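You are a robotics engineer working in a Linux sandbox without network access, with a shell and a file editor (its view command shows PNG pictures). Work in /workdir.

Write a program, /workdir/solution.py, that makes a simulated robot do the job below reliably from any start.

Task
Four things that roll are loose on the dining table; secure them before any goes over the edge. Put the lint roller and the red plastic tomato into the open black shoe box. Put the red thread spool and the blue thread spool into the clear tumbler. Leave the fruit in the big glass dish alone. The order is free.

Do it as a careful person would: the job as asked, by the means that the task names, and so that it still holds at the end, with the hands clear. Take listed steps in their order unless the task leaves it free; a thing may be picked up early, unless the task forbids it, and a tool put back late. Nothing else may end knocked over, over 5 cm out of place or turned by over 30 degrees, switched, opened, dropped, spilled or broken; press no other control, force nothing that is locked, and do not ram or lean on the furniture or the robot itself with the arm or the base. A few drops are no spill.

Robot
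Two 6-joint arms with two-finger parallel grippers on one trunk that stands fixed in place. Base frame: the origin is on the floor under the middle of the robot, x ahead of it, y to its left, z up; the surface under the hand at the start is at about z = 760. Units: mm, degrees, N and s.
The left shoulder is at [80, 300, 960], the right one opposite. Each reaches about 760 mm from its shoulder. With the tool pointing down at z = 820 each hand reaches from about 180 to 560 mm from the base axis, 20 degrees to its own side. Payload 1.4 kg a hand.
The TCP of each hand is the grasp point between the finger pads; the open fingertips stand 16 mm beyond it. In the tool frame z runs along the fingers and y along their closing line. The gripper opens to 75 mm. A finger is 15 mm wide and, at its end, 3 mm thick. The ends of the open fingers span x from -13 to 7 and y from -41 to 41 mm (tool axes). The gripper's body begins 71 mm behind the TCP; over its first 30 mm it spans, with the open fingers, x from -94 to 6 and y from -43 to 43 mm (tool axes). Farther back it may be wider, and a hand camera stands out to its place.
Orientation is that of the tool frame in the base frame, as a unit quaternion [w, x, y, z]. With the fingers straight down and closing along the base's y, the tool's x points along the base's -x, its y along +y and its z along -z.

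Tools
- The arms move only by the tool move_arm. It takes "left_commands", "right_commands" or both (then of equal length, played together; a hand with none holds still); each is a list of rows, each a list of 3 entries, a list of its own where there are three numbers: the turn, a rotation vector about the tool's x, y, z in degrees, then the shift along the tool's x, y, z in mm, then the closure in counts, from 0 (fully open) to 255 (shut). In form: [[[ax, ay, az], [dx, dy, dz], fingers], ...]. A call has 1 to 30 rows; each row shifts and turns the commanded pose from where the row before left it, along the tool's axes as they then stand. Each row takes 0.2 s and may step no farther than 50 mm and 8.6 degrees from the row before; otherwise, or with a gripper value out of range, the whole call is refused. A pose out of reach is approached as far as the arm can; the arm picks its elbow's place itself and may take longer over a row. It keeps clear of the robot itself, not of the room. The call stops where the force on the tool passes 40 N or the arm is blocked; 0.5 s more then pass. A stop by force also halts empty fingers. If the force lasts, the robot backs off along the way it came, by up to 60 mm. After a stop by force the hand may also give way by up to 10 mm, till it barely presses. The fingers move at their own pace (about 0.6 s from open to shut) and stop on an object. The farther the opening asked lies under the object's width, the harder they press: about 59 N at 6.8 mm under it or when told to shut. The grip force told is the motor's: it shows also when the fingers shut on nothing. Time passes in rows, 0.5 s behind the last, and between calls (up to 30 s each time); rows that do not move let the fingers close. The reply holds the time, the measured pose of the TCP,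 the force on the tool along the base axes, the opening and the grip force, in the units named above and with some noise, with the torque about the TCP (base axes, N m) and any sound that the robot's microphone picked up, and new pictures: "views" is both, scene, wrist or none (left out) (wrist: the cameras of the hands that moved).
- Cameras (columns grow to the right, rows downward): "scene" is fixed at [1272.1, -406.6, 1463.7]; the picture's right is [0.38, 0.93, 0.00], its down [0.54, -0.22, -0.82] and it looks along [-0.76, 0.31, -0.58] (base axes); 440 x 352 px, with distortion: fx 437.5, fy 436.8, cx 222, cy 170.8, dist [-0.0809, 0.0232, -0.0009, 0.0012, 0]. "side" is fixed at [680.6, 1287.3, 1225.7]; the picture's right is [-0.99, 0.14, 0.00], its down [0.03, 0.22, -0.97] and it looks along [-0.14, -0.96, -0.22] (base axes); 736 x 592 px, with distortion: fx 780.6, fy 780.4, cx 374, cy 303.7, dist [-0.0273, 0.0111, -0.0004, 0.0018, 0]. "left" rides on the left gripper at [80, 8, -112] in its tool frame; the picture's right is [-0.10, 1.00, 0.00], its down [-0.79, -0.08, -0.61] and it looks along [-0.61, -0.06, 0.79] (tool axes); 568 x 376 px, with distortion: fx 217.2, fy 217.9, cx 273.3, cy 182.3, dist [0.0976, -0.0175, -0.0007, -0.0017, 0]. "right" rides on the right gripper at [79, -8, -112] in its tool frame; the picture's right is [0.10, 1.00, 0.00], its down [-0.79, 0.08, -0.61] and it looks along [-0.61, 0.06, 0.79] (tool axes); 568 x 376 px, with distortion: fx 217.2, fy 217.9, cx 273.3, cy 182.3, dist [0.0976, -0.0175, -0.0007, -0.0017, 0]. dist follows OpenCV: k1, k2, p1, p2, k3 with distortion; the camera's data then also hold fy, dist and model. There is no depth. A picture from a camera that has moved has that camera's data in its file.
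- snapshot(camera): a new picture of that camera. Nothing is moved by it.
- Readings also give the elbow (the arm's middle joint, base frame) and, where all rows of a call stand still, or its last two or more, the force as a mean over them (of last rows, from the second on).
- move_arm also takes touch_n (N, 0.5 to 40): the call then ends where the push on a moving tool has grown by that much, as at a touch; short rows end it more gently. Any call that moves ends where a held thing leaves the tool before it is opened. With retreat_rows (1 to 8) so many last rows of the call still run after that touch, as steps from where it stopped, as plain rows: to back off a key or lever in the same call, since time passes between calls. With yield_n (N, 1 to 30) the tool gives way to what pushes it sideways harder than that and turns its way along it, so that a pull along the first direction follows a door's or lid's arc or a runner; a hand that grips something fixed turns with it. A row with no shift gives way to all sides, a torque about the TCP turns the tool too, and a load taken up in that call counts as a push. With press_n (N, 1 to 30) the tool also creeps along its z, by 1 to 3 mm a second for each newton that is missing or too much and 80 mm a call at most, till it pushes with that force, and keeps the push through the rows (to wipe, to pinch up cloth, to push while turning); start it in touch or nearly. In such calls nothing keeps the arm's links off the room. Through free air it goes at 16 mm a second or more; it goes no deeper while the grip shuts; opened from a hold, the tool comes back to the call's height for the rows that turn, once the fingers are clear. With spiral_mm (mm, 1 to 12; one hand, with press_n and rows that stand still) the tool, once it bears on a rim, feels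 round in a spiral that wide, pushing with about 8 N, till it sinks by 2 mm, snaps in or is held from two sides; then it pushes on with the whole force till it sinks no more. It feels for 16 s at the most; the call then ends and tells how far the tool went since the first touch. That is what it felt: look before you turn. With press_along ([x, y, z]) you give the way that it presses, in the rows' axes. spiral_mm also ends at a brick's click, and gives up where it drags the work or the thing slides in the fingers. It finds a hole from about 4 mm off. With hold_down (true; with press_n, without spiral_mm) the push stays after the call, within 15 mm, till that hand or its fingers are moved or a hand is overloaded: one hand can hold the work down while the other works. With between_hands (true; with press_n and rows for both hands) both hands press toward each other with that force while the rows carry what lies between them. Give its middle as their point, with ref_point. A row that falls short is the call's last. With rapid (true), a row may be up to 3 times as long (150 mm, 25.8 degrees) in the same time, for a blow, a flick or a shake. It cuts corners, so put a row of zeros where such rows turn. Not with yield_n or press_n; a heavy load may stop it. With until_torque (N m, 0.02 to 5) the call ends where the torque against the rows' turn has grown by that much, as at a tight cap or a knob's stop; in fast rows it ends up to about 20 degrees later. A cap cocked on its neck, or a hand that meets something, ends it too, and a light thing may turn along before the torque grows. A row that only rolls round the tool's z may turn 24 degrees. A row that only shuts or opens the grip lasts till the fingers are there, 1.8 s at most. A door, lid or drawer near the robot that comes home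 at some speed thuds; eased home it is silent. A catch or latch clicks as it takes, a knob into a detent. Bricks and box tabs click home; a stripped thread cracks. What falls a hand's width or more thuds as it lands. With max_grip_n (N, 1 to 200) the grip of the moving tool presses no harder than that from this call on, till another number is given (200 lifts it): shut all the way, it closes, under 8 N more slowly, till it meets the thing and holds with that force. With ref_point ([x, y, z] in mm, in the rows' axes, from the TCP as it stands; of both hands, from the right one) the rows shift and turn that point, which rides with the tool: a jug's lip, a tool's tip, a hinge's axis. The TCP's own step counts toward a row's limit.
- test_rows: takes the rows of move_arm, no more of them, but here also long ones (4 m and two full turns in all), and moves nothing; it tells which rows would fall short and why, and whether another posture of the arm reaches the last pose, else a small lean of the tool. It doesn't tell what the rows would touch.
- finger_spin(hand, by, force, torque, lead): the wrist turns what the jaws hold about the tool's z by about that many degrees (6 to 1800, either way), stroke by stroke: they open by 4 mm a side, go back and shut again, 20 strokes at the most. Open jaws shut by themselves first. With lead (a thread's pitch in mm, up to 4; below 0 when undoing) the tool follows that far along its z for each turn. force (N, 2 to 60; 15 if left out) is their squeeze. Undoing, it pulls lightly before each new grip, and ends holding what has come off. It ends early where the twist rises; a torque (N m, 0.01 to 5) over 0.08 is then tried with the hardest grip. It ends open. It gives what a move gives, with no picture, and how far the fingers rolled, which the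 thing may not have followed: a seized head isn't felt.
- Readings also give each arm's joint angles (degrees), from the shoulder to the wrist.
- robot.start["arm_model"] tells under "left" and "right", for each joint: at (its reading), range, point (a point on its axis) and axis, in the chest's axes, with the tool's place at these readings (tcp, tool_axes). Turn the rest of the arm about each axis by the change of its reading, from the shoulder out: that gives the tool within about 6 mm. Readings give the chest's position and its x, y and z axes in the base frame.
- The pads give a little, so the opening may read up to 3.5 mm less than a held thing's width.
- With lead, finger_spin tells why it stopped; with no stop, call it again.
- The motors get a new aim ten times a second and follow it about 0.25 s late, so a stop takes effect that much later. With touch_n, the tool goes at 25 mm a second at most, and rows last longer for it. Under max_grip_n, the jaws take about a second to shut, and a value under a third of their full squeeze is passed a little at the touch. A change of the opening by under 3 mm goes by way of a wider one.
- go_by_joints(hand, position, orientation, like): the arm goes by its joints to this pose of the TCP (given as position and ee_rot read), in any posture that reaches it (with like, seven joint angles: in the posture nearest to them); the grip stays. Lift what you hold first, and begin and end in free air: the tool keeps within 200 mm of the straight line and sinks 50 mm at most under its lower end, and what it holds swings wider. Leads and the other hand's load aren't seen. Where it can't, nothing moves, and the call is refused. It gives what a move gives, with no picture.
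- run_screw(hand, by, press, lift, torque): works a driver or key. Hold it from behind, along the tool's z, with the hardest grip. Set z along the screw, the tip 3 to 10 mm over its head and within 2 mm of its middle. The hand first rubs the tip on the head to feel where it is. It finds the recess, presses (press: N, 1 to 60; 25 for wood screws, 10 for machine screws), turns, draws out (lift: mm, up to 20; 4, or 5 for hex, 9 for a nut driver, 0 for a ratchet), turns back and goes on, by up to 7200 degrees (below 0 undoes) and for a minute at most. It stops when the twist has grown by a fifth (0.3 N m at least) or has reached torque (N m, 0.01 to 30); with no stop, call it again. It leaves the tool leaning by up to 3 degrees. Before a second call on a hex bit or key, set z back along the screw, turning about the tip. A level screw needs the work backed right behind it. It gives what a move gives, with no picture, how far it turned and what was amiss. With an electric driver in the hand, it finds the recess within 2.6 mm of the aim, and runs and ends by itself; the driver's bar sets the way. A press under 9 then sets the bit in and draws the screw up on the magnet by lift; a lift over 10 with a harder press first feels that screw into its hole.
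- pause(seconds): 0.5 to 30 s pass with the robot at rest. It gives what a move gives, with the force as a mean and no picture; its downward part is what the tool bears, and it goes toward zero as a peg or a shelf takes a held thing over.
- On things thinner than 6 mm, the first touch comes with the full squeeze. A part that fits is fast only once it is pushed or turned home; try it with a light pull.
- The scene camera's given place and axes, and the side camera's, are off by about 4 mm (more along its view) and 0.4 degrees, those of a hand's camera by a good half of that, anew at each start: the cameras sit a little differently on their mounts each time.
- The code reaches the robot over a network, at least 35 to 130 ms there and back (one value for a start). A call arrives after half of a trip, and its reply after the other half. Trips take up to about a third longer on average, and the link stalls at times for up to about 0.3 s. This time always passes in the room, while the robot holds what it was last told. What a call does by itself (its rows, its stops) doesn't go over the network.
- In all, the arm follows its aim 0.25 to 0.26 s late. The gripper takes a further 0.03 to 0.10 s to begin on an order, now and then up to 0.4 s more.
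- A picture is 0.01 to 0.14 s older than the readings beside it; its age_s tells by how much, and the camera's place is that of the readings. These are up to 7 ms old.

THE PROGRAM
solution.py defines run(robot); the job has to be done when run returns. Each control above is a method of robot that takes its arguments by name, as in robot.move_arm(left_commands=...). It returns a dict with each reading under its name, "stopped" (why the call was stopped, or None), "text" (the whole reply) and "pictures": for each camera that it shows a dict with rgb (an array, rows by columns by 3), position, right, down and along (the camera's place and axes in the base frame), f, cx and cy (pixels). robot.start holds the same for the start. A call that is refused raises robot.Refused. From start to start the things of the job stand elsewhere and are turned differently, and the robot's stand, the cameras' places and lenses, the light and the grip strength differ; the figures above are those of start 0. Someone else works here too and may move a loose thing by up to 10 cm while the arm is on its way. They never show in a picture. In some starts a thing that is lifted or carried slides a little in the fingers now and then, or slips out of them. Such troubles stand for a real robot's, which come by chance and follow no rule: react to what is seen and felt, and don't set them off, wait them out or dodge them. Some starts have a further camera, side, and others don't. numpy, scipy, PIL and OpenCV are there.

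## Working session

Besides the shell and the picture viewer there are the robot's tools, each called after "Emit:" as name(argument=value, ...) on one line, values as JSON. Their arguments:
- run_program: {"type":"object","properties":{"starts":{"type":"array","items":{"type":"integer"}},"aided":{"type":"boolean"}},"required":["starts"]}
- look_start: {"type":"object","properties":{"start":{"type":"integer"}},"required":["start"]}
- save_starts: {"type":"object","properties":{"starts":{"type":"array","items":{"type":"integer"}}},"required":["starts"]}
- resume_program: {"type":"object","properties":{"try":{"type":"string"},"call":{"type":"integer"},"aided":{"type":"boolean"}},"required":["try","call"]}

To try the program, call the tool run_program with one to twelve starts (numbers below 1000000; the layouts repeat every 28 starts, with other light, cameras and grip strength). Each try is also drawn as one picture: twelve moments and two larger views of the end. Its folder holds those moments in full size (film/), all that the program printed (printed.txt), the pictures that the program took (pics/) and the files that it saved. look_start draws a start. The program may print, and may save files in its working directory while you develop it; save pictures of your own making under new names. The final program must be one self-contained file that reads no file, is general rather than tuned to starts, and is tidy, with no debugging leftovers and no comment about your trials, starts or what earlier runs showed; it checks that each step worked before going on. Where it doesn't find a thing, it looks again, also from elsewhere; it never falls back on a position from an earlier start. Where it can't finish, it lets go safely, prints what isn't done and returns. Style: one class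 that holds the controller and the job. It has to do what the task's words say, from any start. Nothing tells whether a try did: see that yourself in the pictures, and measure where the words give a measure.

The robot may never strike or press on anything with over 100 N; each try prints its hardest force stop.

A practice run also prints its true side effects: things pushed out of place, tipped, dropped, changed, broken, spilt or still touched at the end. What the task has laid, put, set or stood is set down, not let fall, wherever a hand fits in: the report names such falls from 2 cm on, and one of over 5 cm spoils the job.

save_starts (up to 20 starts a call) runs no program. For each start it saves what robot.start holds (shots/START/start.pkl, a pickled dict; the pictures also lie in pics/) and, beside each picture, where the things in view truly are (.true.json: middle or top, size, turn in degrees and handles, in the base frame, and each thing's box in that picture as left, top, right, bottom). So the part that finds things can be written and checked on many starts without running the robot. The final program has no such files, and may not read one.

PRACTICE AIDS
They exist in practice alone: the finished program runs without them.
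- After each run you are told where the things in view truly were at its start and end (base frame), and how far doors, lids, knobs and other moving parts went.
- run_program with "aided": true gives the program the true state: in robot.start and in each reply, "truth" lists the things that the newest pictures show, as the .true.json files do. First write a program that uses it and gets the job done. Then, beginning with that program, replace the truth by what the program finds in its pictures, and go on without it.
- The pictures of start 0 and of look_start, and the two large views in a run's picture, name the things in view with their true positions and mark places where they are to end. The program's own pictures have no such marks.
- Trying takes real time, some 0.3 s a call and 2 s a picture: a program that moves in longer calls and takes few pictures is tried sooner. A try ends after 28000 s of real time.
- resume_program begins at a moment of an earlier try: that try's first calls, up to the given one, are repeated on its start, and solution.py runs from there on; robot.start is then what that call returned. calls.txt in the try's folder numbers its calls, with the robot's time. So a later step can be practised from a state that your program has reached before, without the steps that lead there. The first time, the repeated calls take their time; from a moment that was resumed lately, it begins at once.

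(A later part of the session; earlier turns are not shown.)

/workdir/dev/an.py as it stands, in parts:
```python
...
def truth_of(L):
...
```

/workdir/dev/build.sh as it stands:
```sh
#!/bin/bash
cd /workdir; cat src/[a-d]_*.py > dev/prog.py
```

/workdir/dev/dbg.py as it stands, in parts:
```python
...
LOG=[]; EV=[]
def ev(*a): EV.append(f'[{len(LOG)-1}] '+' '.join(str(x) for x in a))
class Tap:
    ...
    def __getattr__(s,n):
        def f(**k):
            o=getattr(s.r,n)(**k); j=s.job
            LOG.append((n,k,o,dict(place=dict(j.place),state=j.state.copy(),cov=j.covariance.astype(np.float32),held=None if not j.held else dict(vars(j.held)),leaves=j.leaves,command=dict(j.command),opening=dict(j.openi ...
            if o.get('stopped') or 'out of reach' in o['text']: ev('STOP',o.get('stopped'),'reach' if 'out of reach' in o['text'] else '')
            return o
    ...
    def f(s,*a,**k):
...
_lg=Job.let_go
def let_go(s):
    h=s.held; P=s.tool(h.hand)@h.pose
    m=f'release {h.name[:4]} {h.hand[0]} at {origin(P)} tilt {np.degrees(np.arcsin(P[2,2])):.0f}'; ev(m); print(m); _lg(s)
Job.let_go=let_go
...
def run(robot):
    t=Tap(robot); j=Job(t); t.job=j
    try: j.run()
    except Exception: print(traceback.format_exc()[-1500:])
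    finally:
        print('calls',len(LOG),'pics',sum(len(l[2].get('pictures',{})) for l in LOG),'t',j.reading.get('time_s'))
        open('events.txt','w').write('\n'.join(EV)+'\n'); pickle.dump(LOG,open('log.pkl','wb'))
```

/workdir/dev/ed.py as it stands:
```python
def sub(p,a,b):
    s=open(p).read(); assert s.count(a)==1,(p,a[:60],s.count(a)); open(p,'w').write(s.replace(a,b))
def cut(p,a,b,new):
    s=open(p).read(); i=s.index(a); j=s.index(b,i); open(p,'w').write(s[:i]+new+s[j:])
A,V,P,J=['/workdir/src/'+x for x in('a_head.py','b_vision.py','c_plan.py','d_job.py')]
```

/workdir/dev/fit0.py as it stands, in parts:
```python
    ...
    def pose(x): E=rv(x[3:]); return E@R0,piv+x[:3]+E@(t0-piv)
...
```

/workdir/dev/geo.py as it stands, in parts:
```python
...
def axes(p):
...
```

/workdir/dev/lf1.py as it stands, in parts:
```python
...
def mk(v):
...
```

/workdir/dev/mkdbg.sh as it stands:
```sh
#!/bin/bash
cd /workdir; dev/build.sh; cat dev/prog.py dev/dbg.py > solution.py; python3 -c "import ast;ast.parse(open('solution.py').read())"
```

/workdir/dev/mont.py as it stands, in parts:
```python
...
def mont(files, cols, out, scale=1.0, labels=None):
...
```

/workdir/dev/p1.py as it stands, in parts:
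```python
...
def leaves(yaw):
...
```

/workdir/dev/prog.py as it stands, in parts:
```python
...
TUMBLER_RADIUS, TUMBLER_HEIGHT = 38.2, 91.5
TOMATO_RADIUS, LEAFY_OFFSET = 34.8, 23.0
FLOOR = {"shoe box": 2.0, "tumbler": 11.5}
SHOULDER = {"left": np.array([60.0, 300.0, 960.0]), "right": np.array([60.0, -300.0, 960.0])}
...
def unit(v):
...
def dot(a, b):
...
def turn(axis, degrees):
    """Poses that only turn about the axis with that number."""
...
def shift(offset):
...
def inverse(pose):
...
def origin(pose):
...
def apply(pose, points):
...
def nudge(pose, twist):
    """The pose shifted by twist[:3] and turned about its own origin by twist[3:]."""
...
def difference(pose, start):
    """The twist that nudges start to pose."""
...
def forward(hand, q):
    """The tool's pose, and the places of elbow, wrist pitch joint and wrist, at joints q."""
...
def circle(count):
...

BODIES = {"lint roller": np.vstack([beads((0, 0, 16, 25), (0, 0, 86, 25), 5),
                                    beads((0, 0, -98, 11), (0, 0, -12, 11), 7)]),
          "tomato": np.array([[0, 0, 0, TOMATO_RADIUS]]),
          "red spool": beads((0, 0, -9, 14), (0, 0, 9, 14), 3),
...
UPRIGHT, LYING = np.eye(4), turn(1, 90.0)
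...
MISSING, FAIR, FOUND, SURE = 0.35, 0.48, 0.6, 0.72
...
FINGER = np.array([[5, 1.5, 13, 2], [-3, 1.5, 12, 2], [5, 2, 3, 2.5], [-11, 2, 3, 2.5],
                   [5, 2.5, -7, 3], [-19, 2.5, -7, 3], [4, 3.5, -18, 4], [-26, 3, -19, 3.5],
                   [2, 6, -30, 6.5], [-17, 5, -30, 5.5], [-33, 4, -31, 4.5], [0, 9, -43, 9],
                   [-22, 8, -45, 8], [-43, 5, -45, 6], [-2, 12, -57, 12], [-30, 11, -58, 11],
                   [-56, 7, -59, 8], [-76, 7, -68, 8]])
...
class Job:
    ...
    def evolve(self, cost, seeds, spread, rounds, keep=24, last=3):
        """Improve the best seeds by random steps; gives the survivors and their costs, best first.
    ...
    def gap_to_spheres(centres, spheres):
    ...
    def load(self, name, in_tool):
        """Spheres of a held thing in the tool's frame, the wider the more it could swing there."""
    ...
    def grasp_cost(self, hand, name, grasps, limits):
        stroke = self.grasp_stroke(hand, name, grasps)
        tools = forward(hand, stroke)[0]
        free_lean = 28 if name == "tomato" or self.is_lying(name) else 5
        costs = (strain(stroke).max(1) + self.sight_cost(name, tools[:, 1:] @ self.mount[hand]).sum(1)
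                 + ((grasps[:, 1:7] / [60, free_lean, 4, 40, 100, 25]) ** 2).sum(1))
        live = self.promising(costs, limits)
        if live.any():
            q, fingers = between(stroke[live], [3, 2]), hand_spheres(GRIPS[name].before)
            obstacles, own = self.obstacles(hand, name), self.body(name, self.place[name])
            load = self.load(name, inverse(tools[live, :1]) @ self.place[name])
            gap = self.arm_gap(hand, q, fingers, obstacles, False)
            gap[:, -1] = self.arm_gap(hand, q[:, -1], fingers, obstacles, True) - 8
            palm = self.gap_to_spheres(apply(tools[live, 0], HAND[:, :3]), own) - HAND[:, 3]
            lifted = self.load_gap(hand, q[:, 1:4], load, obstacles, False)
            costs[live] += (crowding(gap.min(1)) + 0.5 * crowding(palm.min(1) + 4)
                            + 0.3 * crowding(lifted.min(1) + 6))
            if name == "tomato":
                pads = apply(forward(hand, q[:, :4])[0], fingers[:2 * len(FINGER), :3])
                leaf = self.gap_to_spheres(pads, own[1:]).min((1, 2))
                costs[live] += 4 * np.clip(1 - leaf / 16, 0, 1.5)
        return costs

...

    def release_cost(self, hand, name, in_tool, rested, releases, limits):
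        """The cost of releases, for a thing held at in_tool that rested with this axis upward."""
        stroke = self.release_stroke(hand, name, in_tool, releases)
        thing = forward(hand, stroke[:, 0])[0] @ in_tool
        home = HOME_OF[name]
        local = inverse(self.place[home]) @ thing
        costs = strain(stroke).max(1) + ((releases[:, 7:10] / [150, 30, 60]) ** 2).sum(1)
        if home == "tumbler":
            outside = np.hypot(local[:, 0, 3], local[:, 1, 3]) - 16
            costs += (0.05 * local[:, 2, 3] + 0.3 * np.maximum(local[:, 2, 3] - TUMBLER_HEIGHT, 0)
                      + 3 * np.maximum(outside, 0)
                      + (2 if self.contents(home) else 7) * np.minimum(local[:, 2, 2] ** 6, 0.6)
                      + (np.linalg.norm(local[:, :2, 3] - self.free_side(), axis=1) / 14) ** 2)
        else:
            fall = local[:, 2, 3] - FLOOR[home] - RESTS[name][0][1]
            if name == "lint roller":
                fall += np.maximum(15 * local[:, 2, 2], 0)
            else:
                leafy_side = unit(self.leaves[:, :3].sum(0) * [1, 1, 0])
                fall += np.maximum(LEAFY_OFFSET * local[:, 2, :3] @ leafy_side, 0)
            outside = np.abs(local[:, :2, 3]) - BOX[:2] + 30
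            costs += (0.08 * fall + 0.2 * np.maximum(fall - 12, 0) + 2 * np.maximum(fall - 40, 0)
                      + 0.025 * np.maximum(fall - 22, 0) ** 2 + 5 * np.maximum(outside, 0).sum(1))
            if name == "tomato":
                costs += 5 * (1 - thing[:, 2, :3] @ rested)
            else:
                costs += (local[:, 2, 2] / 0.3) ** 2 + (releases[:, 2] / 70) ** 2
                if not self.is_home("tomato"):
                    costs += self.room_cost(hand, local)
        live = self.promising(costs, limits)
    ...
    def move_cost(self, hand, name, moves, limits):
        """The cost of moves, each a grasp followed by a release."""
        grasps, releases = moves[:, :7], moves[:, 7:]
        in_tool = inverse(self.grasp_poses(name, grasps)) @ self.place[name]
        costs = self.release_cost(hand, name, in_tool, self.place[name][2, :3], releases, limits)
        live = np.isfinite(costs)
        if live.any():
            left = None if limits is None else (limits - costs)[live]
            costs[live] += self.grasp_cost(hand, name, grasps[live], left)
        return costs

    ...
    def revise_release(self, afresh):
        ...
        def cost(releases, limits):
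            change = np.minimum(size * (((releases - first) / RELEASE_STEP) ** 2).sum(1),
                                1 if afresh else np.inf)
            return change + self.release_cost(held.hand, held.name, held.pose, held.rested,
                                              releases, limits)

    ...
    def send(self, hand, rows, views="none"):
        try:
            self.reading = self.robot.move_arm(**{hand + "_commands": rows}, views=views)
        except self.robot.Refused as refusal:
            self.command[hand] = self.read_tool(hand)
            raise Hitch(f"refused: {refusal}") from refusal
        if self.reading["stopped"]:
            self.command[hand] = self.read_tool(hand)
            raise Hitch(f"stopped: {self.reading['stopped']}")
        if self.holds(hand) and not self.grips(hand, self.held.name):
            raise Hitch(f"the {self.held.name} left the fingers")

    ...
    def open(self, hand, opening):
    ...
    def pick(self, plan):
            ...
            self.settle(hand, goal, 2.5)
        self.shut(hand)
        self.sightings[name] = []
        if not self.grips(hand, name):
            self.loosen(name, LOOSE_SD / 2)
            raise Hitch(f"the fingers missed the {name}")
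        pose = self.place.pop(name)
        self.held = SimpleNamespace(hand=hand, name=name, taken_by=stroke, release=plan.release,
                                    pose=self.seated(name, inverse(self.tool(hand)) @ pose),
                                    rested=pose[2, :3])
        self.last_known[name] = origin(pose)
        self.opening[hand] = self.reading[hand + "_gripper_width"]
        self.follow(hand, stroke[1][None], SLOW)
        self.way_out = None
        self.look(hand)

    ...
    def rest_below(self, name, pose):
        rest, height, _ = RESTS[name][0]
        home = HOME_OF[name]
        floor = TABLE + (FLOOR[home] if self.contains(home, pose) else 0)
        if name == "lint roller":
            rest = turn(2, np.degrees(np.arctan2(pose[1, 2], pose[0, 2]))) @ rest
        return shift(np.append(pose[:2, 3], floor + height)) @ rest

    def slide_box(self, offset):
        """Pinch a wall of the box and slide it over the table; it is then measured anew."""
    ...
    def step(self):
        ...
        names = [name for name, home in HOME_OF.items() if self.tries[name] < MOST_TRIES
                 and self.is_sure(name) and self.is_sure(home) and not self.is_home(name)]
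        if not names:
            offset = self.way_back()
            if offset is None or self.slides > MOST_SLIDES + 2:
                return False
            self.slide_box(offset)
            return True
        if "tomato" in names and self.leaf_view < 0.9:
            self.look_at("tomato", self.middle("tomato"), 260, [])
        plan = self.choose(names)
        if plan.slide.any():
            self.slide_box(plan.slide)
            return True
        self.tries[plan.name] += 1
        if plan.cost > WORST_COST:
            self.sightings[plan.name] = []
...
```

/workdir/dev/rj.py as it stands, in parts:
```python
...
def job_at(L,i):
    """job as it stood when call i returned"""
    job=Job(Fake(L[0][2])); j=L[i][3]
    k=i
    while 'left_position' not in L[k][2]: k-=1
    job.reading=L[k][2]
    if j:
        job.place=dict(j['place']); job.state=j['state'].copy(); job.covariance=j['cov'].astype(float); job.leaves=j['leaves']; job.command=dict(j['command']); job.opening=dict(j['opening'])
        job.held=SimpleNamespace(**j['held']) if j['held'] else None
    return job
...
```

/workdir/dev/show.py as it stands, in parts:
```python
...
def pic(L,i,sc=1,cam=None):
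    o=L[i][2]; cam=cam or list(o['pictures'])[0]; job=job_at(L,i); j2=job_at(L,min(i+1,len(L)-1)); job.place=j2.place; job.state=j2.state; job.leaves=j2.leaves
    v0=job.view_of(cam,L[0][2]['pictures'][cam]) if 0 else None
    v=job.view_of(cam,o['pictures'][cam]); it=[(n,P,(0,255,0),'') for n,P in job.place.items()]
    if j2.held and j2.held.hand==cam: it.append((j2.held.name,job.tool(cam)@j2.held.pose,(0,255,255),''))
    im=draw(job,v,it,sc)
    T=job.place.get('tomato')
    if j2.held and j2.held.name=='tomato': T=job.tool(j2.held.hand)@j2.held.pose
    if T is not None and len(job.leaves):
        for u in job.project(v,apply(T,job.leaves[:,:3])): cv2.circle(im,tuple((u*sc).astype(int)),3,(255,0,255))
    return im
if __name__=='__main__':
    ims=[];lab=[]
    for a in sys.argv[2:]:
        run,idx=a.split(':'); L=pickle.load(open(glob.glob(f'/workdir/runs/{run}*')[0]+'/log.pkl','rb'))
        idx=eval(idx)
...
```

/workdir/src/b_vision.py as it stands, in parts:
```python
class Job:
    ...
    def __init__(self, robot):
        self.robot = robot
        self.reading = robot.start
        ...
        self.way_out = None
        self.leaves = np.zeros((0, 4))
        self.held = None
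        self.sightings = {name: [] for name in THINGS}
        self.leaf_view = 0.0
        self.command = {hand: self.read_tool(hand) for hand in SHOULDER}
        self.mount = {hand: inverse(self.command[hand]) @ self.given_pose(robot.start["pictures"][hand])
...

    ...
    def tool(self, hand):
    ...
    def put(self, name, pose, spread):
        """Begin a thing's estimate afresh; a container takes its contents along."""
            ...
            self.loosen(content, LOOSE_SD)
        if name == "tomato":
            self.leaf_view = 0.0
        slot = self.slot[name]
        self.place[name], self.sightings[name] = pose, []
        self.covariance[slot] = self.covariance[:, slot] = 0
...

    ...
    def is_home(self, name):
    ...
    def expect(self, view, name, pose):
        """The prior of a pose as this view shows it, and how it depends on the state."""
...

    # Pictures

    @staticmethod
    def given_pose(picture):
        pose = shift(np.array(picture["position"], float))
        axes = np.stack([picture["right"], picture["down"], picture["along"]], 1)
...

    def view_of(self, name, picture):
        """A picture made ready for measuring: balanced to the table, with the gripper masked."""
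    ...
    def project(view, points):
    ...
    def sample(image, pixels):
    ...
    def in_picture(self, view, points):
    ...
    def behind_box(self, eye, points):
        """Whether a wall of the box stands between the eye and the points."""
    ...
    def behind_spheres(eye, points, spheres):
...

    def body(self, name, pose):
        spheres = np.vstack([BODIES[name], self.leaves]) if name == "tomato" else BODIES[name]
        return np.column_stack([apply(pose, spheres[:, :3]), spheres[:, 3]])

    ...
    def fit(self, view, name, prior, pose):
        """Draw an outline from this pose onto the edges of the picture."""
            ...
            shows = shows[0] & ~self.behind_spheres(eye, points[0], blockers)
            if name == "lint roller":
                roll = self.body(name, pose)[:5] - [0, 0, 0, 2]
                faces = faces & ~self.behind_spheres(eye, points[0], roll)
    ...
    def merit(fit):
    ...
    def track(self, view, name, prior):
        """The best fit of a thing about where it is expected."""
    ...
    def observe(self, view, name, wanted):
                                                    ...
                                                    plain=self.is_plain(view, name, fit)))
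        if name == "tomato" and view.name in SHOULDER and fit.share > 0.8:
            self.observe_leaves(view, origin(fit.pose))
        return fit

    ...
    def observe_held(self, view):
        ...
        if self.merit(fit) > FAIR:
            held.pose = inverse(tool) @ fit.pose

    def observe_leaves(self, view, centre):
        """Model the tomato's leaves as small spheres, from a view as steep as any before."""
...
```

```bash
cd /workdir/dev; python3 - <<'E'
from ed import *
sub(A,'TOMATO_RADIUS, LEAFY_OFFSET = 34.8, 23.0','TOMATO_RADIUS, TOMATO_MIDDLE = 34.8, np.array([-9.0, -21, 6])')
sub(A,'''BODIES = {"lint roller"''','''# The tomato's leaves as it rests are flat ellipses, each a middle and two half axes.
LEAVES = np.array([[[-13, -52, 31], [-3, -19, 13], [10, -8, -9]],
                   [[-36, -27, 22], [-6, -9, 14], [9, -11, -3]],
                   [[-42, 21, -9], [0, 9, -12], [-10, 3, 2]]])
LEAF_POINTS = np.vstack([leaf[0] + np.vstack([[0, 0], 0.75 * circle(6)[:, :2]]) @ leaf[1:]
                         for leaf in LEAVES])
LEAF_AREAS = np.repeat(np.cross(LEAVES[:, 1], LEAVES[:, 2]), 7, 0) * np.pi / 700

BODIES = {"lint roller"''')
sub(A,'''np.array([[0, 0, 0, TOMATO_RADIUS]]),''','''np.vstack([[0, 0, 0, TOMATO_RADIUS], np.insert(LEAF_POINTS, 3, 5, 1)]),''')
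sub(V,'''        self.leaves = np.zeros((0, 4))
''','')
sub(V,'''        self.leaf_view = 0.0
        self.command''','''        self.leaves_seen = 0.0
        self.command''')
sub(V,'''            self.leaf_view = 0.0
''','''            self.leaves_seen = 0.0
''')
sub(V,'''    def body(self, name, pose):
        spheres = np.vstack([BODIES[name], self.leaves]) if name == "tomato" else BODIES[name]
        return np.column_stack([apply(pose, spheres[:, :3]), spheres[:, 3]])''','''    @staticmethod
    def body(name, pose):
        return np.column_stack([apply(pose, BODIES[name][:, :3]), BODIES[name][:, 3]])''')
sub(V,'''        if name == "tomato" and view.name in SHOULDER and fit.share > 0.8:
            self.observe_leaves(view, origin(fit.pose))
''','''        if name == "tomato":
            leafy = self.turned_to_leaves(view, fit.pose)
            self.place[name] = shift(origin(self.place[name] - leafy)) @ leafy
''')
sub(V,'''            held.pose = inverse(tool) @ fit.pose
''','''            pose = self.turned_to_leaves(view, fit.pose) if held.name == "tomato" else fit.pose
            held.pose = inverse(tool) @ pose
''')
s=open(V).read(); i=s.index('    def observe_leaves(')
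s=s[:i]+'''    def turned_to_leaves(self, view, pose):
        """The tomato's pose, turned so that its leaves cover the green in the picture."""
        green = np.clip(view.green / (view.light + 0.05) / 0.12, 0, 1)
        green = np.float32(green * (view.blue < view.green + 0.05))
        eye = origin(view.pose)
        blockers = np.vstack([self.blockers(view, "tomato"), self.body("tomato", pose)[:1]])

        def gains(poses):
            points = apply(poses, LEAF_POINTS)
            areas = LEAF_AREAS @ np.swapaxes(poses[:, :3, :3], 1, 2)
            areas = np.abs(dot(areas, unit(points - eye))) + 0.15
            shows = (self.in_picture(view, points) & ~self.behind_box(eye, points)
                     & ~self.behind_spheres(eye, points, blockers))
            return (areas * shows * (2 * self.sample(green, self.project(view, points)) - 1)).sum(1)

        def cost(twists, limits):
            poses = nudge(pose, twists)
            change = np.minimum((twists ** 2).sum(1) / 20 ** 2, min(self.leaves_seen, 4))
            tipped = np.minimum(60 * (1 - poses[:, 2, 2]), 0 if self.held else 3)
            return change + tipped - gains(poses)

        upright = turn(2, np.arange(0, 360, 8.0)) @ shift(-origin(pose)) @ UPRIGHT
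        anyhow = Rotation.random(2500, self.random).as_rotvec(degrees=True)
        seeds = np.vstack([np.zeros(3), difference(upright, pose)[:, 3:], anyhow])
        twists, _ = self.evolve(cost, np.hstack([0 * seeds, seeds]), np.repeat([0, 14], 3), 8)
        poses = nudge(pose, twists[:1])
        self.leaves_seen = max(self.leaves_seen, gains(poses)[0])
        return poses[0]
'''
s=s.replace("turn(2, np.arange(0, 360, 8.0)) @ shift(-origin(pose)) @ UPRIGHT","turn(2, np.arange(0, 360, 8.0))")
open(V,'w').write(s)
sub(P,'''                pads = apply(forward(hand, q[:, :4])[0], fingers[:2 * len(FINGER), :3])
                leaf = self.gap_to_spheres(pads, own[1:]).min((1, 2))
                costs[live] += 4 * np.clip(1 - leaf / 16, 0, 1.5)
''','''                leaf = self.gap_to_spheres(apply(forward(hand, q)[0], fingers[:, :3]), own[1:])
                costs[live] += 5 * np.clip(1 - (leaf - fingers[:, 3]).min((1, 2)) / 16, 0, 2) ** 2
''')
sub(P,'''in_tool, rested, releases, limits):
        """The cost of releases, for a thing held at in_tool that rested with this axis upward."""''','''in_tool, releases, limits):
        """The cost of releases for a thing that is held at in_tool."""''')
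sub(P,'''                leafy_side = unit(self.leaves[:, :3].sum(0) * [1, 1, 0])
                fall += np.maximum(LEAFY_OFFSET * local[:, 2, :3] @ leafy_side, 0)
''','''                fall += np.maximum(local[:, 2, :3] @ TOMATO_MIDDLE - 3, 0)
''')
sub(P,'''            if name == "tomato":
                costs += 5 * (1 - thing[:, 2, :3] @ rested)
            else:
''','''            if name == "lint roller":
''')
sub(P,'''in_tool, self.place[name][2, :3], releases, limits)''','''in_tool, releases, limits)''')
sub(P,'''held.name, held.pose, held.rested,
                                              releases, limits)''','''held.name, held.pose, releases, limits)''')
sub(J,'''                self.leaf_view = 0.0
''','')
sub(J,'''self.tool(hand)) @ pose),
                                    rested=pose[2, :3])''','''self.tool(hand)) @ pose))''')
sub(J,'self.leaf_view < 0.9','self.leaves_seen < 8')
sub(J,'''pose[0, 2]))) @ rest
''','''pose[0, 2]))) @ rest
        elif name == "tomato":
            rest = shift(-origin(pose)) @ pose
''')
import re
for f in('dbg.py','rj.py','show.py'):
    s=open(f).read(); s=s.replace('leaves=j.leaves,','').replace("job.leaves=j['leaves']; ",'').replace('; job.leaves=j2.leaves','').replace('T is not None and len(job.leaves)','T is not None').replace('job.leaves[:,:3]','LEAF_POINTS'); open(f,'w').write(s)
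E
./build.sh; cat > lf4.py <<'E'
from rj import *
import time
def one(d):
    L=pickle.load(open(d+'/log.pkl','rb')); R=truth_of(L); j0=job_at(L,1); s=d.split('/')[-1][4:]+' '
    if 'tomato' not in R[0][1]: return ''
    for c in('scene','left','right'): j0.view_of(c,L[0][2]['pictures'][c])
    rot=np.eye(4); seen=0; was=None
    for i,(n,k,o,j) in enumerate(L[:-1]):
        for c,p in o.get('pictures',{}).items():
            if c=='side': continue
            job=job_at(L,max(i,1)); job.reading=job.reading if i else L[0][2]; j2=job_at(L,i+1); job.place=j2.place; job.state=j2.state; job.white=j0.white
            held=bool(job.held and job.held.name=='tomato')
            if held and not(j2.held and job.held.hand==c): continue
            P=job.tool(c)@j2.held.pose if held else job.place.get('tomato')
            if P is None: continue
            v=job.view_of(c,p)
            if not held:
                job.put('tomato',P,[5,5,3,1,1,1]); job.covariance[36:,36:]*=.1; f=job.track(v,'tomato',job.expect(v,'tomato',P))
                if job.merit(f)<FAIR: continue
                P=f.pose
            if held and was is None:
                g=max(m for m in range(i) if L[m][0]=='move_arm' and L[m][3] and not L[m][3]['held']); was=inverse(job_at(L,g).tool(c))@rot
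            if held: rot=job.tool(c)@was
            Q=shift(origin(P-rot))@rot; job.leaves_seen=seen; t=time.process_time()
            rot=job.turned_to_leaves(v,Q); seen=job.leaves_seen; t=time.process_time()-t
            if held: was=inverse(job.tool(c))@rot
            T=R[i][1]['tomato']; e=np.linalg.norm(origin(P)+rot[:3,:3]@TOMATO_MIDDLE-T['centre'])
            x=rot[:3,0]; dy=(np.degrees(np.arctan2(x[1],x[0]))-T['yaw']+180)%360-180; dt=np.degrees(np.arccos(rot[2,2]))-T['tilt']
            ee=np.hypot(dy,dt); s+=('S' if c=='scene' else 'H' if held else 'B' if job.is_home('tomato') else '')+f'{ee:.0f}'+(f'({seen:.0f})' if i<2 else '')+' '
    return s
if __name__=='__main__':
    from multiprocessing import Pool
    print('\n'.join(Pool(2).map(one,[d for a in sys.argv[1:] for d in sorted(glob.glob(f'/workdir/runs/{a}*'))],1)))
E
time OMP_NUM_THREADS=1 python3 lf4.py 011 010
```

```text
start20 S3(10) 24(10) S4(10) 6 S3 S3 S4 3 S7 S6 S5 S3 S3 S3 4 4 7 2 H13 H162 H185 S136 B100 
start21 S7(9) 1(18) S5(18) S6 2 S3 1 1 S3 200 S3 S2 S2 6 45 S7 2 3 90 92 H92 H85 H87 B68 
start22 S5(9) 1(13) S5(13) 4 S7 S7 6 S4 S4 S3 S4 S2 S7 2 5 5 H2 H8 H7 B7 
start23 S3(1) S3(1) S2 S2 4 S3 S3 2 3 2 S2 2 2 4 S3 S3 S2 2 6 32 H36 H43 H23 B2 
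start24 S94(5) nan(5) S49(5) S47 130 S142 S142 136 S148 S146 S144 S141 S95 9 2 2 H4 H2 H12 B6 
start25 S2(7) 9(16) S2(16) S1 S1 8 S3 7 S2 S2 9 S2 4 3 2 S2 1 3 33 H37 H54 H54 B3 
start26 S6(0) nan(0) S75(3) S75 2 S7 10 27 S5 S108 S108 S105 128 135 1 H14 H27 H23 B22 
start27 S13(2) 2(2) S7(2) 7 S13 0 S23 S12 22 22 24 S19 19 10 13 9 27 H13 H16 H18 S4 B1 
start33 S4(7) 22(7) S6(7) 6 S3 S4 4 0 109 S1 S1 S1 S1 2 2 3 H3 H5 H5 B5 
start40 S8(0) 11(14) S3(14) 2 S6 S6 2 S6 S8 S8 S9 S9 S9 4 3 6 H14 H28 H36 B6 
start41 S3(8) 5(8) S5(9) 5 S4 S3 1 4 5 5 S5 12 19 16 S3 S6 S5 S5 2 1 4 H3 H128 H128 B156 
start11 S1(4) 1(20) S1(20) 4 S1 S1 1 0 1 6 S1 3 S0 S2 2 S1 1 4 S1 0 6 12 H17 H14 H7 B7 
start14 S2(4) 4(20) S2(20) 4 S2 S2 3 S2 2 S2 S2 S2 S2 S2 S2 5 1 3 3 H2 H4 H5 B6 
start15 S3(15) 5(21) S4(21) S2 2 1 2 12 S5 S6 S5 4 6 2 H1 H3 H4 S3 B2 S3 B4 S10 B5 S4 B2 S12 B9 B4 B1 S3 B7 S5 B1 
start16 S51(9) 14(19) S5(19) S5 3 S23 S31 S31 S31 21 21 35 5 18 15 H17 H20 H21 B0 
start18 S5(2) 5(2) S5(2) S5 1 S5 S5 3 S3 1 2 4 3 S3 6 S5 2 69 75 H72 H52 H54 B2 
start19 S3(15) 4(15) S3(15) S3 S3 S4 7 S3 4 7 S7 3 4 4 S3 S4 3 1 11 H5 H9 H7 B66 
start31 S142(0) 3(10) S14(10) S8 S12 10 S13 S28 1 4 5 S16 S20 S12 3 S6 S9 2 1 2 76 H72 H92 H80 B52 S30 B50 S25 B2 
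start9 S1(21) 4(21) S1(21) 4 S1 S1 13 3 S2 2 1 S0 3 S1 9 7 81 H142 H146 H32 B9 /workdir/dev/lf4.py:28: RuntimeWarning: invalid value encountered in arccos
  x=rot[:3,0]; dy=(np.degrees(np.arctan2(x[1],x[0]))-T['yaw']+180)%360-180; dt=np.degrees(np.arccos(rot[2,2]))-T['tilt']

real	1m25.997s
user	2m24.348s
sys	0m18.186s
```

```bash
cd /workdir/dev; cat > lf5.py <<'E'
from lf1 import *
from scipy.optimize import minimize
S=[v for v in V if v['still'] and np.linalg.norm(v['centre']-origin(v['pose']))>130]
F=[];Y=[];Rn=[]
for v in S:
    w=mk(v); P=shift(v['centre'])@turn(2,v['t']['yaw']); eye=origin(w.pose)
    lm=np.zeros(w.light.shape,np.uint8)
    for c,a,b in LEAVES: cv2.fillConvexPoly(lm,job.project(w,apply(P,c+circle(24)[:,:2]@np.stack([a,b]))).round().astype(np.int32),1)
    s=unit(v['centre']-eye); a=unit(np.cross(s,[.3,.5,.1])); b=np.cross(s,a)
    uv=np.mgrid[-85:86:2,-85:86:2].reshape(2,-1).T; r=np.linalg.norm(uv,axis=1); uv=uv[(r<85)&(r>40)]; X=v['centre']+uv[:,:1]*a+uv[:,1:]*b; X=X[job.in_picture(w,X)]; u=job.project(w,X)
    inn=job.sample(cv2.erode(lm,np.ones((5,5))),u)>0; out=job.sample(cv2.dilate(lm,np.ones((13,13))),u)==0
    f=job.sample(np.dstack([w.light,w.green/(w.light+.05),(w.blue-w.green)/(w.light+.05)]).astype(np.float32),u)
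    F+=[f[inn],f[out]]; Y+=[np.ones(inn.sum()),np.zeros(out.sum())]
    if inn.sum()>20: Rn.append((v['run'][9:],np.median(f[inn],0)))
F,Y=np.vstack(F),np.hstack(Y)
pc=[2,10,25,50,75,90,98]; np.set_printoptions(precision=2,suppress=True)
for y in(1,0): print(np.percentile(F[Y==y],pc,axis=0).T)
print('dark bg',np.percentile(F[(Y==0)&(F[:,0]<.4)],pc,axis=0).T)
def rep(n,m): print(n,'leaf',m[Y==1].mean().round(2),'bg',m[Y==0].mean().round(3))
L,G,B=F.T
rep('now',np.clip(G/.12,0,1)*(B*(L+.05)<.05))
for t0,k,bb in[(0,0,0),(0,0,-.03),(.02,.1,0),(.02,.2,0),(.04,.2,0),(.04,.2,-.03),(.06,.25,0),(.06,.25,-.04),(0.1,.3,0),(0.1,.3,-.04)]:
    rep((t0,k,bb),np.clip((G-t0+k*(0.8-L).clip(0))/.1,0,1)*(B<bb))
for k in(.5,1): 
  for t in(0,.05,.1): rep(('comb',k,t),np.clip((G-k*B.clip(-.1)*2-t-.2*k+.2*(0.8-L).clip(0))/.1,0,1)*(B<0))
E
OMP_NUM_THREADS=1 python3 lf5.py
```

```text
[[ 0.15  0.24  0.31  0.43  0.56  0.74  0.91]
 [-0.01  0.06  0.14  0.23  0.28  0.34  0.42]
 [-0.63 -0.29 -0.2  -0.12 -0.05 -0.01  0.06]]
[[ 0.21  0.42  0.7   0.97  1.1   1.19  1.3 ]
 [-0.26 -0.1  -0.02  0.    0.02  0.04  0.11]
 [-0.2  -0.07 -0.02 -0.    0.01  0.03  0.11]]
dark bg [[ 0.06  0.13  0.23  0.3   0.35  0.38  0.4 ]
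 [-0.56 -0.41 -0.23 -0.17 -0.1  -0.01  0.02]
 [-0.36 -0.25 -0.18 -0.12 -0.05  0.03  0.08]]
now leaf 0.87 bg 0.089
(0, 0, 0) leaf 0.84 bg 0.02
(0, 0, -0.03) leaf 0.76 bg 0.001
(0.02, 0.1, 0) leaf 0.87 bg 0.005
(0.02, 0.2, 0) leaf 0.9 bg 0.009
(0.04, 0.2, 0) leaf 0.89 bg 0.002
(0.04, 0.2, -0.03) leaf 0.81 bg 0.001
(0.06, 0.25, 0) leaf 0.89 bg 0.003
(0.06, 0.25, -0.04) leaf 0.78 bg 0.001
(0.1, 0.3, 0) leaf 0.88 bg 0.002
(0.1, 0.3, -0.04) leaf 0.77 bg 0.001
('comb', 0.5, 0) leaf 0.89 bg 0.002
('comb', 0.5, 0.05) leaf 0.87 bg 0.0
('comb', 0.5, 0.1) leaf 0.8 bg 0.0
('comb', 1, 0) leaf 0.88 bg 0.001
('comb', 1, 0.05) leaf 0.83 bg 0.0
('comb', 1, 0.1) leaf 0.73 bg 0.0
```

```bash
cd /workdir/dev; cat > lf6.py <<'E'
from lf1 import *
S=[v for v in V if v['still'] and v['run'] in('011_start24','011_start26','010_start16','011_start27')]
ims=[]
for v in S[:21]:
    w=mk(v); im=v['pic']['rgb'][...,::-1].copy(); P=shift(v['centre'])@turn(2,v['t']['yaw'])
    g=np.clip(w.green/(w.light+.05)/.12,0,1)*(w.blue<w.green+.05); m=cv2.cvtColor(np.uint8(g*255),cv2.COLOR_GRAY2BGR)
    for c,a,b in LEAVES: cv2.polylines(m,[job.project(w,apply(P,c+circle(24)[:,:2]@np.stack([a,b]))).round().astype(np.int32)],True,(255,0,255))
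    u=job.project(w,v['centre'][None])[0]; h=int(100*217/np.linalg.norm(v['centre']-origin(w.pose)))
    ims.append(np.hstack([cv2.resize(cv2.getRectSubPix(x,(2*h,2*h),tuple(map(float,u))),(140,140)) for x in(im,m)]))
mont(ims,4,'m1.png',1,[v['run'][9:] for v in S[:21]])
E
OMP_NUM_THREADS=1 python3 lf6.py
```

```text
(no output)
```

View /workdir/dev/m1.png

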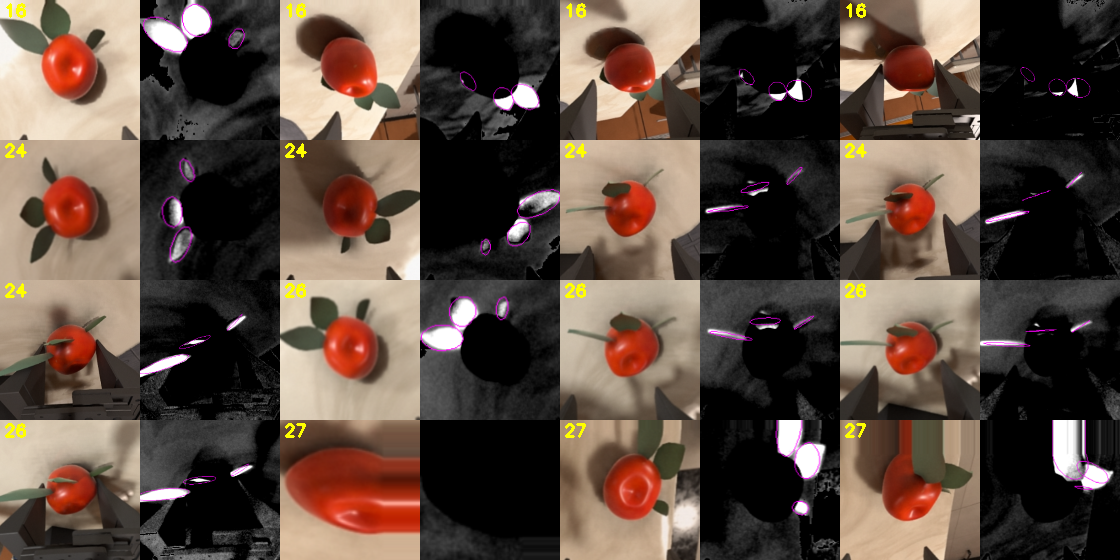

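```bash
cd /workdir/dev; python3 - <<'E'
from ed import *
cut(V,'''        green = np.clip(view.green / (view.light + 0.05) / 0.12''','''        blockers = np.vstack([self.blockers(view, "tomato")''','''        eye = origin(view.pose)
        green = np.clip(10 * view.green / (view.light + 0.05) + 1.2 - 2 * view.light, 0, 1)
        green = cv2.GaussianBlur(np.float32(green * (view.blue < view.green)), (0, 0),
                                 2 * view.f / np.linalg.norm(eye - origin(pose)))
''')
sub(V,'''min(self.leaves_seen, 4))''','''min(self.leaves_seen, 6))''')
sub(V,'''        if name == "tomato":
            leafy''','''        if name == "tomato" and (view.name in SHOULDER or self.leaves_seen < LEAVES_SEEN):
            leafy''')
sub(J,'self.leaves_seen < 8','self.leaves_seen < LEAVES_SEEN')
sub(A,'''* np.pi / 700
''','''* np.pi / 700
LEAVES_SEEN = 8.0
''')
sub(A,'''are flat ellipses, each a middle and two half axes.''','''are flat ellipses, each a middle and two half axes; so many
# square centimetres of them must be seen to tell how it is turned.''')
sub('lf4.py',"            if not held:\n","            if c=='scene' and seen>=8: continue\n            if not held:\n")
sub('lf4.py',"np.arccos(rot[2,2])","np.arccos(min(1,rot[2,2]))")
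sub('lf4.py',"f'{ee:.0f}'+(f'({seen:.0f})' if i<2 else '')","f'{ee:.0f}'+(f'({seen:.0f})' if i<2 else '')+(f'/{e:.0f}' if ee>20 else '')")
E
./build.sh; time OMP_NUM_THREADS=1 python3 lf4.py 011 010
```

```text
start20 S3(13) 12(13) 3 1 3 2 4 2 H1 H5 H4 B98/22 
start21 S3(8) 1(16) 3 2 1 3 2 47/17 25/9 1 2 2 H10 H12 H14 B4 
start22 S5(9) 2(9) 4 5 2 3 5 H3 H6 H7 B6 
start23 S3(0) S3(0) S3 S3 3 3 22/13 22/20 22/8 22/7 22/7 3 2 15 H13 H11 H11 B3 
start24 S2(11) 5(11) 3 2 5 2 2 H12 H13 H11 B8 
start25 S3(4) 6(15) 7 1 8 3 1 2 3 8 4 H7 H10 H7 B2 
start26 S4(0) 2(0) S4(0) S4 2 8 22/9 1 2 3 H17 H40/19 H26/14 B14 
start27 S5(6) 2(6) S5(6) 6 S5 1 5 5 6 6 7 7 8 27/10 H12 H16 H16 B52/31 
start33 S4(1) 8(1) S4(1) 3 S3 S3 4 1 1 170/21 166/23 154/21 H158/21 H74/28 H73/26 B3 
start40 S4(0) 13(13) 2 3 1 1 1 H6 H10 H10 B10 
start41 S1(10) 3(10) 4 3 7 8 8 16 24/8 15 2 3 3 H4 H2 H6 B3 
start11 S133(3)/78 131(10)/19 1 3 4 6 1 28/22 4 2 3 174/17 152/20 154/19 H151/20 H130/27 H132/28 B158/17 
start14 S2(4) 2(19) 4 2 4 5 2 2 3 H8 H10 H4 B5 
start15 S9(15) 1(18) 2 2 2 2 2 5 2 H1 H4 H2 B2 B5 B3 B0 B5 B2 B2 B7 B2 
start16 S64(9)/7 13(18) 2 11 12 5 3 2 5 H7 H4 H4 B1 
start18 S5(1) 5(1) S5(1) S5 155/30 S5 S5 1 31/16 8 4 16 1 4 4 12 H13 H16 H12 B7 
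start19 S2(14) 2(14) 5 1 2 3 2 3 2 3 13 H4 H10 H2 B70/19 
start31 S142(0)/77 4(9) 6 6 6 4 2 2 2 4 44/20 H46/25 H43/31 H37/30 B48/16 B51/14 B65/9 
start9 S1(17) 1(17) 3 7 2 9 4 2 5 2 43/13 H36/21 H32/21 H33/22 B3 
real	0m47.334s
user	1m23.362s
sys	0m7.850s
```

```bash
cd /workdir/dev; python3 - <<'E'
s=open('lf4.py').read()
s=s.replace("            ee=np.hypot(dy,dt);","""            if np.hypot(dy,dt)>30 and c!='scene' and len(IM)<4:
                im=p['rgb'][...,::-1].copy(); g=np.clip(10*v.green/(v.light+.05)+1.2-2*v.light,0,1)*(v.blue<v.green); m=cv2.cvtColor(np.uint8(g*255),cv2.COLOR_GRAY2BGR); m[v.free==0,0]=120
                for cc,a,b in LEAVES: cv2.polylines(m,[job.project(v,apply(rot,cc+circle(24)[:,:2]@np.stack([a,b]))).round().astype(np.int32)],True,(255,0,255))
                u=job.project(v,origin(P)[None])[0]; h=int(100*217/np.linalg.norm(origin(P)-origin(v.pose)))
                IM.append(np.hstack([cv2.resize(cv2.getRectSubPix(x,(2*h,2*h),tuple(map(float,u))),(160,160)) for x in(im,m)]))
            ee=np.hypot(dy,dt);""")
s=s[:s.index("if __name__")]+"""
A=[]
for a in sys.argv[1:]:
    IM=[]; one(glob.glob(f'/workdir/runs/{a}')[0]); A+=IM+[np.zeros((160,320,3),np.uint8)]*(4-len(IM))
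mont(A,4,'m1.png',1,list(range(len(A))))
"""
open('lf7.py','w').write(s)
E
OMP_NUM_THREADS=1 python3 lf7.py 011_start33 010_start11 010_start31 010_start18 010_start9
```

```text
(no output)
```

View /workdir/dev/m1.png

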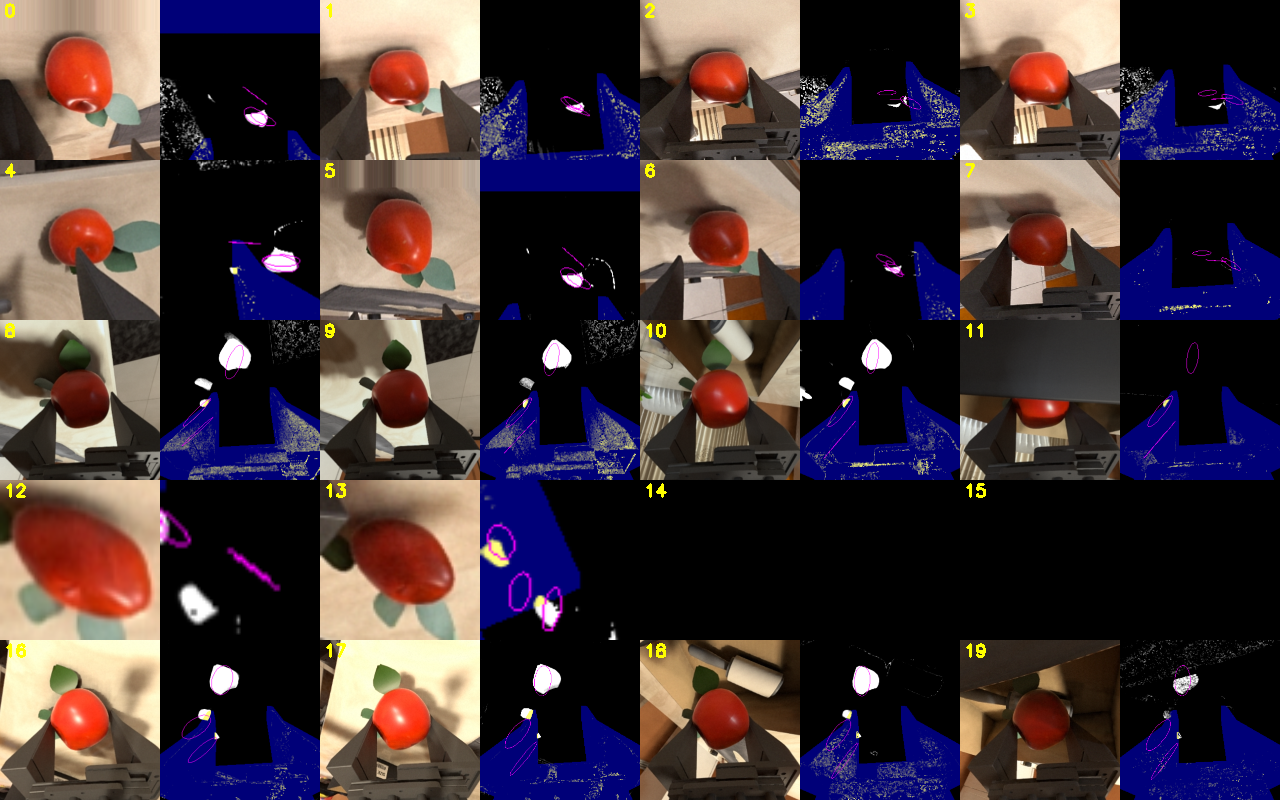

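```bash
cd /workdir/dev; python3 - <<'E'
from ed import *
sub(V,'(view.blue < view.green))','(view.blue < 1.45 * view.green))')
E
./build.sh; time OMP_NUM_THREADS=1 python3 lf4.py 011 010
```

```text
start20 S3(13) 12(13) 3 1 3 2 3 2 H1 H3 H3 B14 
start21 S3(8) 1(16) 3 1 1 3 2 47/16 25/8 1 2 2 H10 H12 H14 B4 
start22 S5(9) 2(9) 4 5 2 3 6 H3 H7 H9 B5 
start23 S3(0) S3(0) S3 S3 3 4 2 5 5 5 2 3 2 14 H13 H14 H16 B2 
start24 S2(11) 5(11) 3 2 4 2 2 H12 H13 H11 B6 
start25 S4(7) 6(15) 7 2 8 5 2 2 3 2 18 H22/5 H29/13 H47/12 B2 
start26 S4(0) 2(0) S4(0) S4 1 3 4 3 2 3 H17 H41/19 H47/23 B34/13 
start27 S6(6) 2(6) S5(6) 6 S5 1 4 4 6 6 7 7 9 27/10 H13 H16 H16 B52/31 
start33 S2(2) 3(3) S3(3) 4 S1 S1 3 0 0 3 2 3 H4 H4 H4 B3 
start40 S4(0) 3(12) 3 1 1 1 12 H12 H7 H10 B7 
start41 S2(11) 4(11) 3 3 2 4 4 8 18 15 2 3 3 H4 H2 H6 B4 
start11 S2(1) 1(19) 5 1 1 4 1 2 2 1 2 2 12 17 H13 H12 H11 B8 
start14 S2(4) 2(19) 4 2 3 5 2 2 3 H5 H4 H3 B0 
start15 S9(15) 1(18) 2 2 2 2 2 5 2 H2 H4 H1 B2 B5 B4 B1 B5 B2 B2 B5 B1 
start16 S3(6) 13(18) 1 12 12 6 3 2 6 H1 H6 H6 B1 
start18 S5(1) 5(1) S5(1) S5 2 1 3 4 2 4 6 3 1 3 H3 H9 H8 B4 
start19 S2(14) 2(14) 4 1 2 3 2 4 2 3 11 H4 H9 H12 B71/19 
start31 S142(0)/77 4(9) 6 6 6 4 2 2 2 3 44/20 H176/25 H152/19 H162/20 B48/16 B51/14 B66/9 
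start9 S2(18) 0(18) 3 7 2 9 5 3 6 3 43/12 H37/21 H32/21 H34/22 B1 
real	0m45.841s
user	1m21.237s
sys	0m7.872s
```

```bash
cd /workdir/dev; cat p4.py; grep -n "def truth_poses" -A22 vt.py
```

```text
from p2 import *
for s in eval(sys.argv[1]):
    d,T=load(s); tp=truth_poses(T); job=Job(Fake(d)); job.place=dict(tp); job.leaves=leaves(0); park(job,d)
    for n in ('red spool','blue spool'): job.place[n]=shift(origin(tp['tumbler'])+[0,0,30])
    names=['lint roller','tomato']; out=[]; t0=time.time()
    while names:
        p=job.choose(names)
        if p.slide.any():
                o=p.slide; h,g=job.wall_grip(o); job.slides+=1
                if job.box_stood is None: job.box_stood=origin(job.place['shoe box'])
                out.append(f'[c{p.cost:.0f} slide {o[:2].round()} {h[0]}]')
                job.put('shoe box',shift(o)@job.place['shoe box'],NUDGED_SD); continue
        t,rest=info(job,p); out.append(t.split(' t-')[0].split(' roll')[0]); names.remove(p.name)
        if rest is not None: job.place[p.name]=rest
    print(s,' | '.join(out),f'{time.time()-t0:.0f}s',flush=True)
8:def truth_poses(T,old={}):
9-    out={};sp=[t for t in T if t['name']=='thread spool']
10-    for t in T:
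11-        c=np.array(t['centre'],float)
12-        if t['name']=='shoe box': out['shoe box']=shift(c*[1,1,0]+[0,0,760])@turn(2,float(t['yaw']))
13-        if t['name']=='tumbler': out['tumbler']=shift(c*[1,1,0]+[0,0,760])
14-        if t['name']=='lint roller': out['lint roller']=shift(c)@turn(2,float(t['yaw']))@LYING
15-        if t['name']=='plastic tomato': out['tomato']=shift(c+[0,0,-4])@turn(2,float(t['yaw']))@shift(np.array([10,21,0.]))
16-    if len(sp)==2:
17-        for t,n in zip(sp,('red spool','blue spool')): out[n]=shift(np.array(t['centre'])+[0,0,.5])
18-    return out
19-class Fake:
20-    def __init__(s,start): s.start=start
21-def draw(job,view,items,sc=1,im=None):
22-    im=cv2.resize(view.picture['rgb'][...,::-1].copy(),None,fx=sc,fy=sc,interpolation=cv2.INTER_CUBIC)
23-    for c in cv2.findContours(view.free,cv2.RETR_LIST,cv2.CHAIN_APPROX_SIMPLE)[0]: cv2.polylines(im,[(c*sc).astype(np.int32)],True,(255,128,0))
24-    for name,pose,col,txt in items:
25-        P,N,K,S,F=job.outline(view,name,pose[None]); uv=job.project(view,P[0,S[0]])
26-        for u in uv: cv2.circle(im,tuple(((u+.5)*sc*16-8).astype(int)),14,col,-1,cv2.LINE_AA,4)
27-        if txt and len(uv): cv2.putText(im,txt,tuple((uv.min(0)*sc-[0,3]).astype(int)),0,.4,col)
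28-    return im
```

```bash
cd /workdir/dev; grep -n "def info" -A16 p2.py; sed -i 's/ job.leaves=leaves(0);//' p4.py; (OMP_NUM_THREADS=1 python3 p4.py "range(0,28,2)" > /tmp/pa.txt 2>&1 & OMP_NUM_THREADS=1 python3 p4.py "range(1,28,2)" > /tmp/pb.txt 2>&1; wait); cat /tmp/pa.txt /tmp/pb.txt | sort -n | cut -c1-190
```

```text
2:def info(job,p):
3-    h,n=p.hand,p.name
4-    if not hasattr(p,'grasp'): return f'{n[:3]} NONE',None
5-    gs=job.grasp_stroke(h,n,p.grasp[None])[0]; it=inverse(forward(h,gs[0])[0])@job.place[n]
6-    rs=job.release_stroke(h,n,it,p.release[None])[0]; ob=job.obstacles(h,n)
7-    g2=job.arm_gap(h,between(rs,[6,12]),hand_spheres(GRIPS[n].after),ob,False).min(); g3=job.load_gap(h,between(rs,[6,12]),job.load(n,it),ob,False).min()
8-    th=forward(h,rs[0])[0]@it
9-    s=f'{n[:3]} {h[0]} c{p.cost:.0f} f{th[2,3]-762-RESTS[n][0][1]:.0f} g{g2:.0f}/{g3:.0f} t{np.degrees(np.arcsin(th[2,2])):.0f} roll{rs[0,5]:.0f}'
10-    return s,job.rest_below(n,th)
11-if __name__=='__main__':
12-  for s in eval(sys.argv[1]):
13-    out=[]
14-    for order in (('lint roller','tomato'),('tomato','lint roller')):
15-        d,T=load(s); tp=truth_poses(T); job=Job(Fake(d)); job.place=dict(tp); job.leaves=leaves(0); park(job,d)
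16-        for n in order:
17-            p=min([job.plan(h,n) for h in (SHOULDER if n=='lint roller' else ['left']) for _ in range(3)],key=lambda p:p.cost)
18-            t,rest=info(job,p); out.append(t)
0 lin l c9 f19 g8/10 t16 | tom l c2 f6 g15/19 t80 14s
1 lin l c1 f9 g17/23 t0 | tom l c5 f10 g9/7 t71 13s
2 tom l c7 f24 g8/21 t8 | lin r c15 f26 g6/7 t4 53s
3 lin l c32 f33 g5/7 t26 | [c10 slide [-70.  -3.] l] | tom l c5 f18 g12/14 t12 71s
4 lin l c2 f2 g14/21 t6 | tom l c5 f12 g10/9 t42 15s
5 lin l c3 f10 g12/20 t7 | tom l c7 f21 g17/10 t50 14s
6 lin l c5 f11 g9/13 t4 | tom l c3 f11 g11/14 t80 13s
7 lin r c5 f10 g9/17 t7 | tom l c6 f14 g9/9 t61 13s
8 lin l c3 f8 g11/21 t7 | tom l c5 f6 g10/9 t74 21s
9 lin r c3 f6 g16/19 | tom l c3 f6 g17/13 t72 15s
10 [c26 slide [-21.  14.] r] | lin r c22 f29 g3/9 | [c16 slide [-45.   1.] l] | tom l c10 f28 g9/8 t18 141s
11 lin l c24 f36 g5/9 | tom l c10 f23 g8/9 t72 36s
12 lin l c2 f10 g19/25 t7 | tom l c3 f11 g11/11 t74 14s
13 lin l c3 f11 g15/16 t3 | tom l c8 f21 g12/8 t60 13s
14 lin l c3 f5 g14/33 t9 | tom l c2 f7 g16/16 t74 15s
15 lin l c11 f26 g8/21 | tom l c12 f28 g9/8 t15 88s
16 lin l c6 f10 g8/18 t8 | tom l c8 f23 g10/9 t17 15s
17 lin r c11 f21 g7/16 | [c12 slide [-70.   3.] r] | tom l c8 f17 g8/9 t65 84s
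18 lin l c23 f36 g7/12 | [c8 slide [-70.  -4.] l] | tom l c3 f9 g14/18 t76 75s
19 lin l c12 f26 g7/11 | tom l c12 f27 g9/8 t36 49s
20 lin l c9 f18 g9/18 t15 | tom l c4 f12 g8/16 t39 13s
21 lin l c2 f10 g20/24 t4 | tom l c4 f6 g11/14 t76 23s
22 lin l c8 f21 g9/22 t0 | tom l c4 f6 g11/15 t74 13s
23 lin l c3 f5 g16/23 t5 | tom l c2 f7 g13/17 t83 16s
24 lin l c4 f9 g12/14 t7 | tom l c2 f9 g13/17 t69 15s
25 lin r c4 f10 g10/18 t6 | tom l c4 f12 g10/10 t64 14s
26 lin l c4 f9 g10/22 t9 | tom l c5 f13 g10/10 t67 14s
27 lin l c2 f7 g16/23 t4 | tom l c4 f12 g11/9 t53 15s
```

```bash
cd /workdir/dev; python3 - <<'E'
from ed import *
sub(P,'2 * np.maximum(fall - 40, 0)','5 * np.maximum(fall - 40, 0)')
sub('dbg.py','ev(m); print(m); _lg(s)','ev(m); _lg(s)')
sub('dbg.py',"        print('calls',len(LOG),'pics',sum(len(l[2].get('pictures',{})) for l in LOG),'t',j.reading.get('time_s'))\n",'')
E
./mkdbg.sh
```

```text
(no output)
```

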